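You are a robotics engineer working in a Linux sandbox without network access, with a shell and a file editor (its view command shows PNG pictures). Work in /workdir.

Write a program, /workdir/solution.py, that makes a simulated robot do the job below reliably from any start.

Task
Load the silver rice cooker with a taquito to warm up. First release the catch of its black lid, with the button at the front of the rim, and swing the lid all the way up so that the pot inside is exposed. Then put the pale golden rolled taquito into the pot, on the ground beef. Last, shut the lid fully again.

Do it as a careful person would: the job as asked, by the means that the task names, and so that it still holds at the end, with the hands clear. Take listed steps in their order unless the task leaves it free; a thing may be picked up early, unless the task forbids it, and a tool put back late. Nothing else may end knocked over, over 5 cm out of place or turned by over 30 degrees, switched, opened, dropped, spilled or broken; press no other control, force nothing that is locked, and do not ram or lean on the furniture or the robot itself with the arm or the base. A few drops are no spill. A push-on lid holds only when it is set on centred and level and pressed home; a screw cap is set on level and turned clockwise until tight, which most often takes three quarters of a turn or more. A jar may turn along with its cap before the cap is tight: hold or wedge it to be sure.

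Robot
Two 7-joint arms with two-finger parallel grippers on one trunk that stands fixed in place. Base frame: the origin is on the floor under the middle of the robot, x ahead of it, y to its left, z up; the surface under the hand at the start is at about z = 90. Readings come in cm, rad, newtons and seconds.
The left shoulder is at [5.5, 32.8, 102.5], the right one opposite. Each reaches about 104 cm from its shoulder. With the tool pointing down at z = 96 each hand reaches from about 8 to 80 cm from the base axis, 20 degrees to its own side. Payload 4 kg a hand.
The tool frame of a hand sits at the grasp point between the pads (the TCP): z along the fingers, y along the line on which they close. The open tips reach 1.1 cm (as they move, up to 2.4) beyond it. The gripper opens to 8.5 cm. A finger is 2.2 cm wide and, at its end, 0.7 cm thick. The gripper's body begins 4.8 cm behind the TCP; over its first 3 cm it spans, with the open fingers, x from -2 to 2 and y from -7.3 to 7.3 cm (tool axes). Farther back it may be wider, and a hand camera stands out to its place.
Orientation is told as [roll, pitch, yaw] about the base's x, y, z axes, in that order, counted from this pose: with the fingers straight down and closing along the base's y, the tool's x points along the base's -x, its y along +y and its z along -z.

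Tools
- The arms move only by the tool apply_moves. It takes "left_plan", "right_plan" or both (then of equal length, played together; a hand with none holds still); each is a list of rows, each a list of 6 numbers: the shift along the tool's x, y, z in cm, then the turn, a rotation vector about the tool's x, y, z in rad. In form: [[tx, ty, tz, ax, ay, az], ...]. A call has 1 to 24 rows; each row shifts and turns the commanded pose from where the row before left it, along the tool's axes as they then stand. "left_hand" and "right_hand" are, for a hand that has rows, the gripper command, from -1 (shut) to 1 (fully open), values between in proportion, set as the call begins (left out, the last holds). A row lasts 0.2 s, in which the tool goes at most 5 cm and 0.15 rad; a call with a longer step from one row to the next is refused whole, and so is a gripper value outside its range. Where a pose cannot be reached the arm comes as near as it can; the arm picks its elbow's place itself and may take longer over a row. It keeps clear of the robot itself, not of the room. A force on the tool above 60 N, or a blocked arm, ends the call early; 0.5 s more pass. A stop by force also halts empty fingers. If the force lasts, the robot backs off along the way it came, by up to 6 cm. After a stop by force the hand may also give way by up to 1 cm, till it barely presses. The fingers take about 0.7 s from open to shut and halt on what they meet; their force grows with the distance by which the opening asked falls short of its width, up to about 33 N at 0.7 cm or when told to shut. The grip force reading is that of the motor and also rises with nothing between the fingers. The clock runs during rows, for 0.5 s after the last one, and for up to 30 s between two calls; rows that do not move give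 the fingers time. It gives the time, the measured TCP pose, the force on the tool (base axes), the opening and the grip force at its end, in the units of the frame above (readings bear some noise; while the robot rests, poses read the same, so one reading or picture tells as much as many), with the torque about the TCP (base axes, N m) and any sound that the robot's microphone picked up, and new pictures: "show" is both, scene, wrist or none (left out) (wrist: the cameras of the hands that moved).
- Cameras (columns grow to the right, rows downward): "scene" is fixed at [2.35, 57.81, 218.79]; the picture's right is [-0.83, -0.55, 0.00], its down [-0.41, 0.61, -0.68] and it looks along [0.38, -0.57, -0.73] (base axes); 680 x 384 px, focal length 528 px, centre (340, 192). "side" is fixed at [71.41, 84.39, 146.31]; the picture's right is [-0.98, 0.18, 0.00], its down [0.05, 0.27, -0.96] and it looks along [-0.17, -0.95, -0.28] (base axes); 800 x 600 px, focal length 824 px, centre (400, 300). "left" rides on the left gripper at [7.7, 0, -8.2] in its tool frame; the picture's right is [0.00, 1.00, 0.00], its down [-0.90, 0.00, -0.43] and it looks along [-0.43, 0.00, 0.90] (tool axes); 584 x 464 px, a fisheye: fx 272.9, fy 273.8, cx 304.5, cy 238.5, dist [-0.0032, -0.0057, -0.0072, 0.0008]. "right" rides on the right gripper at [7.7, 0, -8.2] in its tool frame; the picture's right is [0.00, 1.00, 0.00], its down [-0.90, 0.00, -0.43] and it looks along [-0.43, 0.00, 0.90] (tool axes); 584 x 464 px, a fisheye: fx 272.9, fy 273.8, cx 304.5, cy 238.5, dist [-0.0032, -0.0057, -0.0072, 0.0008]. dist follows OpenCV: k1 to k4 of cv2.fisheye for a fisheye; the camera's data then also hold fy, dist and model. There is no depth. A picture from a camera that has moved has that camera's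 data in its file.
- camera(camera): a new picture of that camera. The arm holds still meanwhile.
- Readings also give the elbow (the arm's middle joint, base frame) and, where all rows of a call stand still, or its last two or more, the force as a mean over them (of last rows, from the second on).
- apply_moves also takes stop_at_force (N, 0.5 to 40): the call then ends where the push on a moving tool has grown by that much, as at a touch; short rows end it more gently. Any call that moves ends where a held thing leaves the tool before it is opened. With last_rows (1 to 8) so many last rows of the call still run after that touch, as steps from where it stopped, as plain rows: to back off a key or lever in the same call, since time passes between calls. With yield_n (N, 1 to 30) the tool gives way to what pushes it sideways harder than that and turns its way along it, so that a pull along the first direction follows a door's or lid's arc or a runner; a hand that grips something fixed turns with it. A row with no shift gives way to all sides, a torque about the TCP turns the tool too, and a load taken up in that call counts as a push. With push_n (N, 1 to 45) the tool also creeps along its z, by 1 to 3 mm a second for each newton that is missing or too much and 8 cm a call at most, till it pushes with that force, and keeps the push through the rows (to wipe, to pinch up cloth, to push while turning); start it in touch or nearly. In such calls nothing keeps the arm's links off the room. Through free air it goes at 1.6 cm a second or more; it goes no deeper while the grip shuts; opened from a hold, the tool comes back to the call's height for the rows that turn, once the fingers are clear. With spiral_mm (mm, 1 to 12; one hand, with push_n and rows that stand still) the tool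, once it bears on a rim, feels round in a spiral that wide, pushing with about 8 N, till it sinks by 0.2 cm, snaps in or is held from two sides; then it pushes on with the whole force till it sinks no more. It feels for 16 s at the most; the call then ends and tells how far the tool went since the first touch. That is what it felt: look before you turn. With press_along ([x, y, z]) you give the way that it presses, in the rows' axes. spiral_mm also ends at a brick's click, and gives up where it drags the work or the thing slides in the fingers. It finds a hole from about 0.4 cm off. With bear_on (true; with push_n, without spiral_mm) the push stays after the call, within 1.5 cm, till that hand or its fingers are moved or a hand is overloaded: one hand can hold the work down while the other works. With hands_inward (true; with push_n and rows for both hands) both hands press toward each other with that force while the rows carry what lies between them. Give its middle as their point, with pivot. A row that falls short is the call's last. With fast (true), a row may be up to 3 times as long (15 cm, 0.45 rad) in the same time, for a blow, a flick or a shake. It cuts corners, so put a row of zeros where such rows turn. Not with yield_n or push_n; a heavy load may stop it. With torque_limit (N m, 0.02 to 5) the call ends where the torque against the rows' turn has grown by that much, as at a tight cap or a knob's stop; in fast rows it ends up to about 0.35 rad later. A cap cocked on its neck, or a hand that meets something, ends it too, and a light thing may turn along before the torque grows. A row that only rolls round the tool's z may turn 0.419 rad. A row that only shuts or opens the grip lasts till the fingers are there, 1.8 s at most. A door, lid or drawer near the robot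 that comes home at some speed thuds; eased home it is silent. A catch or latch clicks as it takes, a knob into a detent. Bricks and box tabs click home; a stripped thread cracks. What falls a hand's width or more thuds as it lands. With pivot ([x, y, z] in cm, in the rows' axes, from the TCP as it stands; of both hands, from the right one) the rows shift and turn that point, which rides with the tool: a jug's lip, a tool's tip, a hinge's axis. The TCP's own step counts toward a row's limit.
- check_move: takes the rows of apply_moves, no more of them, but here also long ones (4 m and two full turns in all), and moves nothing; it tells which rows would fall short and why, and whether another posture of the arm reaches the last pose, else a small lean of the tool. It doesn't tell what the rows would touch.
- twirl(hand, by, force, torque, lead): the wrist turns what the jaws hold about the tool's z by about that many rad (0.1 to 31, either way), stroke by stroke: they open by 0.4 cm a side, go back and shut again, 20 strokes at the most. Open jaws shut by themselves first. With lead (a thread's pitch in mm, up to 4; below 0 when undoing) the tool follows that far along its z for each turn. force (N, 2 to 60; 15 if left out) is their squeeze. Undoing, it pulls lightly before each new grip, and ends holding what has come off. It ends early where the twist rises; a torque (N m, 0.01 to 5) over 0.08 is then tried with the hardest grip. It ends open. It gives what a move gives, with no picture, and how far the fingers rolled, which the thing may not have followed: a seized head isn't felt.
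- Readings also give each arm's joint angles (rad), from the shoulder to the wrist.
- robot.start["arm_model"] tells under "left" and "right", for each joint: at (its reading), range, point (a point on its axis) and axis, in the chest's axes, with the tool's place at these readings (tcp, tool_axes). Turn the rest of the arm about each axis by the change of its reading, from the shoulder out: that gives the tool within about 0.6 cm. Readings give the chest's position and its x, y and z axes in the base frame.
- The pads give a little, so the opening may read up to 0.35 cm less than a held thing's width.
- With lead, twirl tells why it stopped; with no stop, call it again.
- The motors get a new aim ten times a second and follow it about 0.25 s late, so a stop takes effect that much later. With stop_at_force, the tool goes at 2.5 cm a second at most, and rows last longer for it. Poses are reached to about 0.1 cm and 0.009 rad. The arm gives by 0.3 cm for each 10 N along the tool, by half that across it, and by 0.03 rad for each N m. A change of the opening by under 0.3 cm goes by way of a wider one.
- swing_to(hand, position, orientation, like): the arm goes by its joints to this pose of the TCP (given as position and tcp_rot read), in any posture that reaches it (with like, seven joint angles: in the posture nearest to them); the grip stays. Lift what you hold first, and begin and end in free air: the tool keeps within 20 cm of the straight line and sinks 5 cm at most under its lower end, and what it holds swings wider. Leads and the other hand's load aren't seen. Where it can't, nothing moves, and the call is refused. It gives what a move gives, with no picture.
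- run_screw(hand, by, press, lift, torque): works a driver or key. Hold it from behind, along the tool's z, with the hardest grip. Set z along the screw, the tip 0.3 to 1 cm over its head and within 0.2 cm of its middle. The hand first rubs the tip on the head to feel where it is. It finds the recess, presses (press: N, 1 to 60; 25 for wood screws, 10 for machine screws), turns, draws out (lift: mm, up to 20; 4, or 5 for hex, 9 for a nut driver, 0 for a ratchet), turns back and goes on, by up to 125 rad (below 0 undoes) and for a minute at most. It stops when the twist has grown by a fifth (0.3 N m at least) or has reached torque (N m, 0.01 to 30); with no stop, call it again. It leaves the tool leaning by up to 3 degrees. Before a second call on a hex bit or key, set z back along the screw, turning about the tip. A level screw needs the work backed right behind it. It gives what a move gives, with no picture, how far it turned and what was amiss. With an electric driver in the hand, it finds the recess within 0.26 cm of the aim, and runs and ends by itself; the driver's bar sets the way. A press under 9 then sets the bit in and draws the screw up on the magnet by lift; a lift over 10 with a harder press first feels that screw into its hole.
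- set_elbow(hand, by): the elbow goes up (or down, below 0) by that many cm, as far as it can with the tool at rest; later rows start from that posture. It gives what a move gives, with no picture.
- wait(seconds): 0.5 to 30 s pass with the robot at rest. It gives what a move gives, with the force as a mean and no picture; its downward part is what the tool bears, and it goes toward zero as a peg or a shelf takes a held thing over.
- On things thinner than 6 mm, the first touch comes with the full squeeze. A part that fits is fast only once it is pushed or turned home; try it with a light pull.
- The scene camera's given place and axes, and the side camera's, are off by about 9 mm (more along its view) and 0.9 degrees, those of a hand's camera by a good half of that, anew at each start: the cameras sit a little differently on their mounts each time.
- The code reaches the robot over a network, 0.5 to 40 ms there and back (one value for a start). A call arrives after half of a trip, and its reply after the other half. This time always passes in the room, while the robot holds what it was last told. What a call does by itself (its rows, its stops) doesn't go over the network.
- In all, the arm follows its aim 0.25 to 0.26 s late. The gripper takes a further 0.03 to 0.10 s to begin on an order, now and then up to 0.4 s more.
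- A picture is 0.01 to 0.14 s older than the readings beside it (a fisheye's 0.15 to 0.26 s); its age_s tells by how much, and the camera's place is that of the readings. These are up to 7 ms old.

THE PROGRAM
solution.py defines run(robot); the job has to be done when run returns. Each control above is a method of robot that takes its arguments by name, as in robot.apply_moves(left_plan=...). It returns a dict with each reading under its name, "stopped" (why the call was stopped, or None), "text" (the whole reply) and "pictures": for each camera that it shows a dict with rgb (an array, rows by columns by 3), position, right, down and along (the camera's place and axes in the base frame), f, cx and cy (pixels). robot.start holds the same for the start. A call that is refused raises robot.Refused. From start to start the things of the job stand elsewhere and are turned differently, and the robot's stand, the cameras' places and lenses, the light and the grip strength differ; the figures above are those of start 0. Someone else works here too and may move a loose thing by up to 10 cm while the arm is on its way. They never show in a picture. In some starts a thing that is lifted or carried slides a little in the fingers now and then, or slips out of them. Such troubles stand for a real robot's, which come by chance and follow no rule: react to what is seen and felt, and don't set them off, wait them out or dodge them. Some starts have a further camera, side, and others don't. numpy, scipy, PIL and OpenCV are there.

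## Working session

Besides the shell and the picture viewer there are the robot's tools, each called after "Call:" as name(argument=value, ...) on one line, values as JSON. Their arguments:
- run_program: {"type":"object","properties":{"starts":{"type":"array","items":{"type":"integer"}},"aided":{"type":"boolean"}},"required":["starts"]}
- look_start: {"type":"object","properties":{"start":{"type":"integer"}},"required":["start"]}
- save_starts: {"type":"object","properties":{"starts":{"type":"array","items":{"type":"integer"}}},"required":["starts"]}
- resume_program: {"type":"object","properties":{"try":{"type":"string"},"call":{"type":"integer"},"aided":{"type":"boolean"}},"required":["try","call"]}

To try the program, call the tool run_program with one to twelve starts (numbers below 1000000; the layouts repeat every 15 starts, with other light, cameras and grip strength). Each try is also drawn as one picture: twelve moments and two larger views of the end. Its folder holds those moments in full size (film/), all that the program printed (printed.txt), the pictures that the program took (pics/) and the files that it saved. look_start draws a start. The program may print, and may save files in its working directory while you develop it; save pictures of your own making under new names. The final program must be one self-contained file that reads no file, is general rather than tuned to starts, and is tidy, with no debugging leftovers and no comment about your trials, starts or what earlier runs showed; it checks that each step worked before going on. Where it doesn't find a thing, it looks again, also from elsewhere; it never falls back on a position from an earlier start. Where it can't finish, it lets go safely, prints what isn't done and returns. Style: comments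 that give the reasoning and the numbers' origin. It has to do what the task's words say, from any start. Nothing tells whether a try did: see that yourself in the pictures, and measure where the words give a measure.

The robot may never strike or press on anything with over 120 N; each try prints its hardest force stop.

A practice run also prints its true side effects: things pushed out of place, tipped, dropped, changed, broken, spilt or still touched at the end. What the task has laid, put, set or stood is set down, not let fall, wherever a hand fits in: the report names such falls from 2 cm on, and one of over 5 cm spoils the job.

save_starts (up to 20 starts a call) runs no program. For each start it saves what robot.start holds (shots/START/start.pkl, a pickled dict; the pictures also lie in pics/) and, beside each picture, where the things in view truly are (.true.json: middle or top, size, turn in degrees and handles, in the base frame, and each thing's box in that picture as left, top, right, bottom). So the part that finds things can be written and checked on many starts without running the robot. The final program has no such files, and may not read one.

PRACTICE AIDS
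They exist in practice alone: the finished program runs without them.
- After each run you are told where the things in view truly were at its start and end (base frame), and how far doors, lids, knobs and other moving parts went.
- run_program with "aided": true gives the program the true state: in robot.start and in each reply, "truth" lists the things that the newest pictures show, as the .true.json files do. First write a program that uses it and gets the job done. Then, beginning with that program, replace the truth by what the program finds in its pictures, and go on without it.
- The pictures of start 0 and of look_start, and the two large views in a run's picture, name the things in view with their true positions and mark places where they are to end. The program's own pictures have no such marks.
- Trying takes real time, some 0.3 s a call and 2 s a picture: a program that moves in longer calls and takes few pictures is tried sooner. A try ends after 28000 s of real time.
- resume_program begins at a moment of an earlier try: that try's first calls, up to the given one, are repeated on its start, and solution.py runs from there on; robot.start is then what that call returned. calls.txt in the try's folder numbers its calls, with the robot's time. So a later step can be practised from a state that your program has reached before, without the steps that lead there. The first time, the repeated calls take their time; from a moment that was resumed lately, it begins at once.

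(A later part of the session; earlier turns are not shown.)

Call:
run_program(starts=[81215,1018,2003,2012])

```text
start 81215: the program ran to its end; ended at 113 s after 84 calls; force stops 0; side effects: none; picture: runs/042_start81215/film.png
truly, at the start (base frame, cm): rice cooker lid middle [77.6, 6.7, 108.1], turned to 1.2 degrees (shut 0.0, open 91.0); taquito middle [39.7, 5.4, 90.9], turned 17.0 degrees; black air fryer plug middle [54.0, -53.8, 106.2], turned -180.0 degrees; cooking spoon middle [65.5, -26.5, 91.5], turned 68.0 degrees; small bowl middle [57.0, 54.5, 92.0], turned -90.0 degrees; lid release button middle [68.5, 13.0, 102.8], slid to -0.0 (shut 0.0, open 0.4); packet drawer middle [44.6, -33.9, 74.2], slid to 0.0 (shut 0.0, open 34.0); potato wedge bag middle [70.8, 32.1, 92.0]
truly, at the end (base frame, cm): rice cooker lid middle [77.6, 6.7, 108.1], turned to 1.2 degrees (shut 0.0, open 91.0); taquito middle [77.2, 6.6, 103.5], turned -35.0 degrees; lid release button middle [68.5, 13.0, 102.8], slid to -0.0 (shut 0.0, open 0.4); potato wedge bag middle [70.8, 32.1, 92.0]; rice cooker middle [78.0, 6.4, 98.2], turned -124.0 degrees; orange air fryer heat dial middle [87.4, 30.8, 116.7], turned to 0.0 degrees (shut 0.0, open 240.0); orange air fryer timer dial middle [90.3, 18.4, 116.7], turned to 0.0 degrees (shut 0.0, open 240.0); cooking spoon middle [65.5, -26.5, 91.5], turned 68.0 degrees; orange air fryer basket middle [97.5, 26.6, 100.2], turned -77.0 degrees; small bowl middle [57.0, 54.5, 92.0], turned -90.0 degrees; black air fryer heat dial middle [91.1, -31.8, 114.9], turned to 0.0 degrees (shut 0.0, open 240.0); linen drawer middle [44.6, 8.4, 74.2], slid to 0.0 (shut 0.0, open 34.0)
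truly, parts that move: rice cooker lid turns from 0 (shut) to 91 (open) degrees: 1.2 at the start, -0 to 91 on the way, 1.2 at the end; lid release button slides from 0 (shut) to 4 (open) mm: -0 at the start, -0 to 2.8 on the way, -0 at the end; packet drawer slides from 0 (shut) to 340 (open) mm: 0 at the start, 0 to 0 on the way, 0 at the end; linen drawer slides from 0 (shut) to 340 (open) mm: 0 at the start, 0 to 0 on the way, 0 at the end; cook button slides from 0 (shut) to 2 (open) mm: -0 at the start, -0 to -0 on the way, -0 at the end; warm button slides from 0 (shut) to 2 (open) mm: -0 at the start, -0 to -0 on the way, -0 at the end; orange air fryer heat dial turns from 0 (shut) to 240 (open) degrees: 0 at the start, 0 to 0 on the way, 0 at the end; orange air fryer timer dial turns from 0 (shut) to 240 (open) degrees: 0 at the start, 0 to 0 on the way, 0 at the end
Done: the taquito was laid on the beef and the lid is shut.

start 1018: the program ran to its end; ended at 144 s after 107 calls; force stops 0; side effects: none; picture: runs/042_start1018/film.png
truly, at the start (base frame, cm): rice cooker lid middle [82.6, 6.7, 108.1], turned to 1.2 degrees (shut 0.0, open 91.0); taquito middle [39.5, -12.6, 90.9], turned -168.0 degrees; black air fryer plug middle [59.0, -53.8, 106.2], turned -180.0 degrees; cooking spoon middle [70.5, -26.5, 91.5], turned 68.0 degrees; small bowl middle [62.0, 54.5, 92.0], turned -90.0 degrees; packet drawer middle [49.6, -33.9, 74.2], slid to 0.0 (shut 0.0, open 34.0); lid release button middle [73.5, 13.0, 102.8], slid to -0.0 (shut 0.0, open 0.4); potato wedge bag middle [75.8, 32.1, 92.0]
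truly, at the end (base frame, cm): rice cooker lid middle [82.6, 6.7, 108.1], turned to 1.2 degrees (shut 0.0, open 91.0); taquito middle [82.3, 6.6, 103.5], turned 145.0 degrees; lid release button middle [73.5, 13.0, 102.8], slid to -0.0 (shut 0.0, open 0.4); potato wedge bag middle [75.8, 32.1, 92.0]; cook button middle [76.0, -2.1, 96.3], slid to -0.0 (shut 0.0, open 0.2); rice cooker middle [83.0, 6.4, 98.2], turned -124.0 degrees; orange air fryer heat dial middle [92.4, 30.8, 116.7], turned to 0.0 degrees (shut 0.0, open 240.0); orange air fryer timer dial middle [95.3, 18.4, 116.7], turned to 0.0 degrees (shut 0.0, open 240.0); small bowl middle [62.0, 54.5, 92.0], turned -90.0 degrees; orange air fryer basket middle [102.5, 26.6, 100.2], turned -77.0 degrees; cooking spoon middle [70.5, -26.5, 91.5], turned 68.0 degrees; black air fryer heat dial middle [96.1, -31.8, 114.9], turned to 0.0 degrees (shut 0.0, open 240.0)
truly, parts that move: rice cooker lid turns from 0 (shut) to 91 (open) degrees: 1.2 at the start, -0 to 91 on the way, 1.2 at the end; packet drawer slides from 0 (shut) to 340 (open) mm: 0 at the start, 0 to 0 on the way, 0 at the end; lid release button slides from 0 (shut) to 4 (open) mm: -0 at the start, -0 to 3.1 on the way, -0 at the end; cook button slides from 0 (shut) to 2 (open) mm: -0 at the start, -0 to -0 on the way, -0 at the end; warm button slides from 0 (shut) to 2 (open) mm: -0 at the start, -0 to -0 on the way, -0 at the end; orange air fryer heat dial turns from 0 (shut) to 240 (open) degrees: 0 at the start, 0 to 0 on the way, 0 at the end; orange air fryer timer dial turns from 0 (shut) to 240 (open) degrees: 0 at the start, 0 to 0 on the way, 0 at the end; black air fryer heat dial turns from 0 (shut) to 240 (open) degrees: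 0 at the start, 0 to 0 on the way, 0 at the end
Looking for it again: the taquito slipped out of the fingers.
Done: the taquito was laid on the beef and the lid is shut.

start 2003: the program ran to its end; ended at 117 s after 87 calls; force stops 0; side effects: none; picture: runs/042_start2003/film.png
truly, at the start (base frame, cm): rice cooker lid middle [82.6, 6.7, 108.1], turned to 1.2 degrees (shut 0.0, open 91.0); taquito middle [41.7, -8.8, 90.9], turned -6.0 degrees; inner pot middle [82.5, 6.8, 99.8], turned -124.0 degrees; black air fryer plug middle [59.0, -53.8, 106.2], turned -180.0 degrees; cooking spoon middle [70.5, -26.5, 91.5], turned 68.0 degrees; small bowl middle [62.0, 54.5, 92.0], turned -90.0 degrees; lid release button middle [73.5, 13.0, 102.8], slid to -0.0 (shut 0.0, open 0.4); potato wedge bag middle [75.8, 32.1, 92.0]
truly, at the end (base frame, cm): rice cooker lid middle [82.6, 6.7, 108.1], turned to 1.2 degrees (shut 0.0, open 91.0); taquito middle [82.1, 6.7, 103.5], turned -35.0 degrees; inner pot middle [82.5, 6.8, 99.8], turned -124.0 degrees; lid release button middle [73.5, 13.0, 102.8], slid to -0.0 (shut 0.0, open 0.4); potato wedge bag middle [75.8, 32.1, 92.0]; cook button middle [76.0, -2.1, 96.3], slid to -0.0 (shut 0.0, open 0.2); rice cooker middle [83.0, 6.4, 98.2], turned -124.0 degrees; orange air fryer heat dial middle [92.4, 30.8, 116.7], turned to 0.0 degrees (shut 0.0, open 240.0); orange air fryer timer dial middle [95.3, 18.4, 116.7], turned to 0.0 degrees (shut 0.0, open 240.0); orange air fryer basket middle [102.5, 26.6, 100.2], turned -77.0 degrees; small bowl middle [62.0, 54.5, 92.0], turned -90.0 degrees; cooking spoon middle [70.5, -26.5, 91.5], turned 68.0 degrees; black air fryer heat dial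 middle [96.1, -31.8, 114.9], turned to 0.0 degrees (shut 0.0, open 240.0)
truly, parts that move: rice cooker lid turns from 0 (shut) to 91 (open) degrees: 1.2 at the start, -0 to 91 on the way, 1.2 at the end; lid release button slides from 0 (shut) to 4 (open) mm: -0 at the start, -0 to 2.9 on the way, -0 at the end; cook button slides from 0 (shut) to 2 (open) mm: -0 at the start, -0 to -0 on the way, -0 at the end; warm button slides from 0 (shut) to 2 (open) mm: -0 at the start, -0 to -0 on the way, -0 at the end; orange air fryer heat dial turns from 0 (shut) to 240 (open) degrees: 0 at the start, 0 to 0 on the way, 0 at the end; orange air fryer timer dial turns from 0 (shut) to 240 (open) degrees: 0 at the start, 0 to 0 on the way, 0 at the end; black air fryer heat dial turns from 0 (shut) to 240 (open) degrees: 0 at the start, 0 to 0 on the way, 0 at the end; black air fryer timer dial turns from 0 (shut) to 240 (open) degrees: 0 at the start, 0 to 0 on the way, 0 at the end
Done: the taquito was laid on the beef and the lid is shut.

start 2012: the program ran to its end; ended at 118 s after 88 calls; force stops 0; side effects: none; picture: runs/042_start2012/film.png
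truly, at the start (base frame, cm): rice cooker lid middle [77.6, 6.7, 108.1], turned to 1.2 degrees (shut 0.0, open 91.0); taquito middle [42.1, 10.3, 90.9], turned 13.0 degrees; black air fryer plug middle [54.0, -53.8, 106.2], turned -180.0 degrees; cooking spoon middle [65.5, -26.5, 91.5], turned 68.0 degrees; small bowl middle [57.0, 54.5, 92.0], turned -90.0 degrees; lid release button middle [68.5, 13.0, 102.8], slid to -0.0 (shut 0.0, open 0.4); potato wedge bag middle [70.8, 32.1, 92.0]
truly, at the end (base frame, cm): rice cooker lid middle [77.6, 6.7, 108.1], turned to 1.2 degrees (shut 0.0, open 91.0); taquito middle [77.0, 6.7, 103.5], turned -36.0 degrees; lid release button middle [68.5, 13.0, 102.8], slid to -0.0 (shut 0.0, open 0.4); potato wedge bag middle [70.8, 32.1, 92.0]; rice cooker middle [78.0, 6.4, 98.2], turned -124.0 degrees; orange air fryer heat dial middle [87.4, 30.8, 116.7], turned to 0.0 degrees (shut 0.0, open 240.0); orange air fryer timer dial middle [90.3, 18.4, 116.7], turned to 0.0 degrees (shut 0.0, open 240.0); orange air fryer basket middle [97.5, 26.6, 100.2], turned -77.0 degrees; small bowl middle [57.0, 54.5, 92.0], turned -90.0 degrees; cooking spoon middle [65.5, -26.5, 91.5], turned 68.0 degrees; black air fryer heat dial middle [91.1, -31.8, 114.9], turned to 0.0 degrees (shut 0.0, open 240.0)
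truly, parts that move: rice cooker lid turns from 0 (shut) to 91 (open) degrees: 1.2 at the start, -0 to 91 on the way, 1.2 at the end; lid release button slides from 0 (shut) to 4 (open) mm: -0 at the start, -0 to 3.1 on the way, -0 at the end; cook button slides from 0 (shut) to 2 (open) mm: -0 at the start, -0 to -0 on the way, -0 at the end; warm button slides from 0 (shut) to 2 (open) mm: -0 at the start, -0 to -0 on the way, -0 at the end; orange air fryer heat dial turns from 0 (shut) to 240 (open) degrees: 0 at the start, 0 to 0 on the way, 0 at the end; orange air fryer timer dial turns from 0 (shut) to 240 (open) degrees: 0 at the start, 0 to 0 on the way, 0 at the end; black air fryer heat dial turns from 0 (shut) to 240 (open) degrees: 0 at the start, 0 to 0 on the way, 0 at the end; black air fryer timer dial turns from 0 (shut) to 240 (open) degrees: 0 at the start, 0 to 0 on the way, 0 at the end
Done: the taquito was laid on the beef and the lid is shut.
```

```bash
cd /workdir; cp dev/main.py solution.py; for s in 81215 2003 2012; do echo == $s; grep -n "find_taquito\|front_end" runs/042_start$s/log.txt; grep -c set_elbow runs/042_start$s/calls.txt; done; echo; cut -c1-220 runs/042_start1018/log.txt
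```

```text
== 81215
16:  find_taquito [39.54  5.25 90.95] -2.87 1.0
19:  find_taquito [39.58  5.36 90.95] -2.86 1.0
21:  find_taquito [39.7   5.32 90.95] -2.85 1.0
25:  front_end 7.2
28:  find_taquito [ 77.41   6.36 103.55] 2.56 0.92
2
== 2003
16:  find_taquito [42.15 -8.89 90.95] 3.04 1.0
19:  find_taquito [42.02 -8.74 90.95] 3.05 1.0
21:  find_taquito [41.95 -8.76 90.95] 3.05 1.0
25:  front_end 6.8
28:  find_taquito [ 82.51   6.52 103.55] 2.56 0.91
5
== 2012
16:  find_taquito [42.14 10.24 90.95] -2.92 1.0
19:  find_taquito [42.17 10.25 90.95] -2.91 0.96
21:  find_taquito [42.2  10.24 90.95] -2.91 0.98
25:  front_end 6.9
28:  find_taquito [ 77.22   6.54 103.55] 2.54 0.97
5

pic 0 [ 41.91  17.9  113.99] 20.05
pic 1 [ 42.09  10.11 114.03] -79.94
pic 2 [ 40.08  21.98 121.87] -79.81
pic 3 [ 47.94  19.94 122.1 ] -22.19
  fit_mount [ 0.36 -0.91 -0.01  0.01 -0.   -0.01]
pic 4 [ 47.98  20.02 121.97] -22.25
  find_cooker 82.6 6.7 -0.59
pic 5 [ 61.71  20.63 114.43] -34.03
  find_cooker 82.5 6.65 -0.6
   apply_moves 41.7 [71.02, 14.37, 102.67] [-3.5, 1.6, 0.5] 0.0 stopped in row 10 (left hand): the force on the tool changed by as muc ['heard: click']
pic 6 [ 61.76  20.71 114.29] -34.32
  find_cooker 82.45 6.65 -0.61
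  pot_in_sight 0.63
  lid_angle 1.54
pic 7 [ 40.07  22.08 121.97] -79.79
  find_taquito [ 39.42 -12.81  90.95] -2.92 1.0
check every row is in reach
pic 8 [ 36.82 -13.3  102.71] 12.18
  find_taquito [ 39.43 -12.72  90.95] -2.93 1.0
pic 9 [ 36.7  -13.22  96.11] 11.78
  find_taquito [ 39.43 -12.74  90.95] -2.93 1.0
check every row is in reach
   apply_moves 71.3 [38.72, -12.83, 92.32] [0.3, -0.8, -0.5] 5.04 stopped in row 11 (left hand): the force on the tool changed by as muc []
   apply_moves 76.0 [38.89, -12.84, 99.3] [-2.0, -0.6, 1.3] 1.11 stopped in row 2 (left hand): the held thing left the tool; the comman []
pic 10 [ 40.09   5.03 122.06] -20.04
  find_taquito [ 39.3  -12.67  90.95] -2.88 1.0
check every row is in reach
pic 11 [ 36.65 -13.29 102.75] 14.75
  find_taquito [ 39.31 -12.73  90.95] -2.89 0.99
pic 12 [ 36.79 -13.46  96.17] 14.46
  find_taquito [ 39.29 -12.74  90.95] -2.89 1.0
check every row is in reach
   apply_moves 95.5 [38.52, -13.11, 92.32] [0.4, -0.3, 0.2] 4.99 stopped in row 11 (left hand): the force on the tool changed by as muc []
pic 13 [ 54.89   8.89 109.83] -34.96
  front_end 6.9
  find_cooker 82.5 6.7 -0.58
pic 14 [ 68.58  16.37 116.23] -34.94
  find_taquito [ 82.41   6.25 103.55] 2.54 0.96
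pic 15 [ 61.99  20.85 114.3 ] -35.07
  find_cooker 82.5 6.7 -0.61
pic 16 [ 61.92  21.01 114.33] -34.49
  find_cooker 82.5 6.65 -0.61
   apply_moves 140.3 [73.69, 3.76, 111.61] [-0.9, -0.9, 1.0] 0.0 stopped in row 7 (right hand): the force on the tool changed by as muc ['heard: click']
pic 17 [ 61.96  20.95 114.35] -35.01
  find_cooker 82.5 6.7 -0.59
  lid_angle None
  pot_in_sight 0.0
```

View /workdir/runs/042_start81215/film.png

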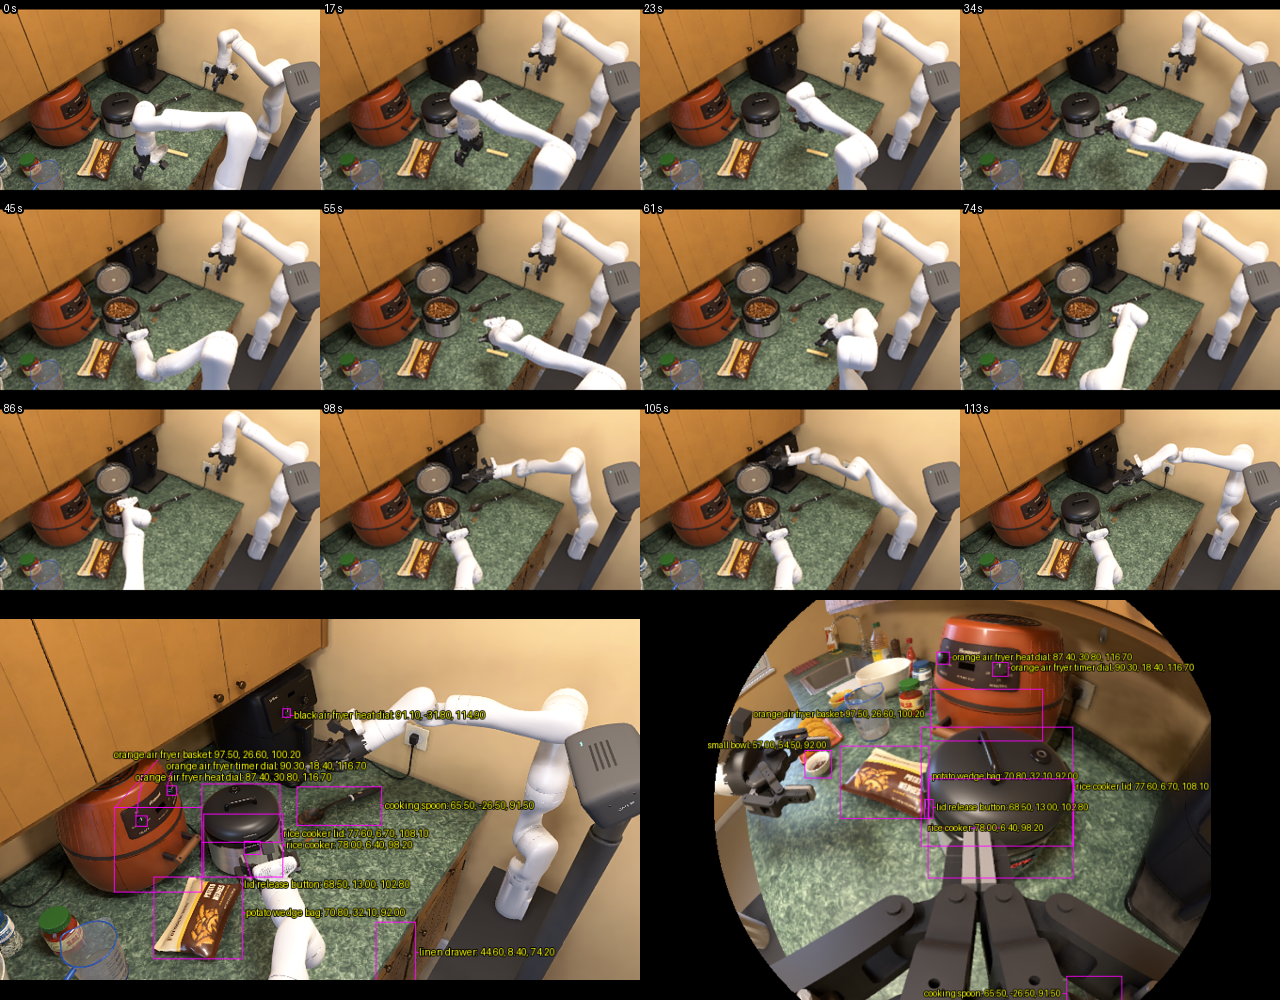

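```bash
cd /workdir; cmp dev/main.py solution.py && echo same; diff dev/main_v3.py dev/main.py; ls runs | sed 's/.*start//' | sort -n | uniq | tr '\n' ' '
```

```text
same
364a365
> SHOULDER = np.array([5.5, 32.8, 102.5])     # the left one, given with the robot
425c426
<         self.opening = reply[f'{self.side}_opening']
---
>         self.opening, self.elbow = reply[f'{self.side}_opening'], reply[f'{self.side}_elbow']
483a485,495
>     def travel(self, pose, opening):
>         """Go a long way through free air, in stages, with the elbow kept up.
> 
>         As the hand turns, the elbow tends to fall toward the robot's middle, where the forearm
>         would meet its head. So it is raised once it is inside the shoulder and hardly ahead of it.
>         """
>         for stage in path([self.pose, pose], 8, 0.25):
>             self.follow(stage, opening=opening)
>             if abs(self.elbow[1]) < SHOULDER[1] - 3 and self.elbow[0] < SHOULDER[0] + 5:
>                 self.read(insist(self.robot, 'set_elbow', hand=self.side, by=30), self.pose.heading)
> 
517d528
< SHOULDER = np.array([5.5, 32.8, 102.5])     # the left one, given with the robot
564c575
<         self.left.follow(pose, opening=FULL_OPENING)
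---
>         self.left.travel(pose, FULL_OPENING)
679,686c690,700
<         cooker = self.cooker
<         for back, right, turn, tilt in ((-10, 0, 0, 45), (-12, 4, 20, 50), (-12, -4, -20, 50)):
<             pose = Pose(cooker.point(back, RIM_Z + 7, right), cooker.heading + rad(turn), rad(tilt))
<             middle = cooker.point(0, BEEF_Z + TAQUITO_RADIUS)
<             taquito = find_taquito(self.look_from(pose), cooker, middle, POT_RADIUS)
<             if taquito:
<                 return taquito
<         return None
---
>         cooker, middle = self.cooker, self.cooker.point(0, BEEF_Z + TAQUITO_RADIUS)
> 
>         def seen_from(back, up, right, turn, tilt):
>             pose = Pose(cooker.point(back, RIM_Z + up, right), cooker.heading + rad(turn), rad(tilt))
>             return find_taquito(self.look_from(pose), cooker, middle, POT_RADIUS)
> 
>         # From well back the rim hides 1 cm of the beef, so that look only serves for the middle.
>         taquito = seen_from(-17, 10, 0, 0, 50)
>         if taquito and cooker.distance(taquito.middle) < 1.5:
>             return taquito
>         return seen_from(-10, 7, 0, 0, 45) or seen_from(-12, 7, 4, 20, 50) or seen_from(-12, 7, -4, -20, 50)
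754c768
<             self.left.follow(grasp.shifted(*offset), opening=PICK_OPENING)
---
>             self.left.travel(grasp.shifted(*offset), PICK_OPENING)
813c827
<         self.left.follow(down.shifted(-1.3, 5))
---
>         self.left.follow(down.shifted(-1.3, 5), down.shifted(-15, 10))
0 1 2 3 4 5 6 7 8 9 10 11 12 13 14 16 18 19 23 25 32 39 46 53 60 105 106 107 108 109 110 111 112 113 114 115 116 200 201 205 208 212 214 217 218 219 309 310 311 312 313 314 315 316 317 318 319 320 321 322 323 426 427 428 534 536 641 645 752 754 1005 1006 1007 1008 1009 1010 1011 1012 1013 1014 1015 1016 1017 1018 1019 2003 2012 20532 31873 47324 58209 66601 73458 81215 90007 123460 
```

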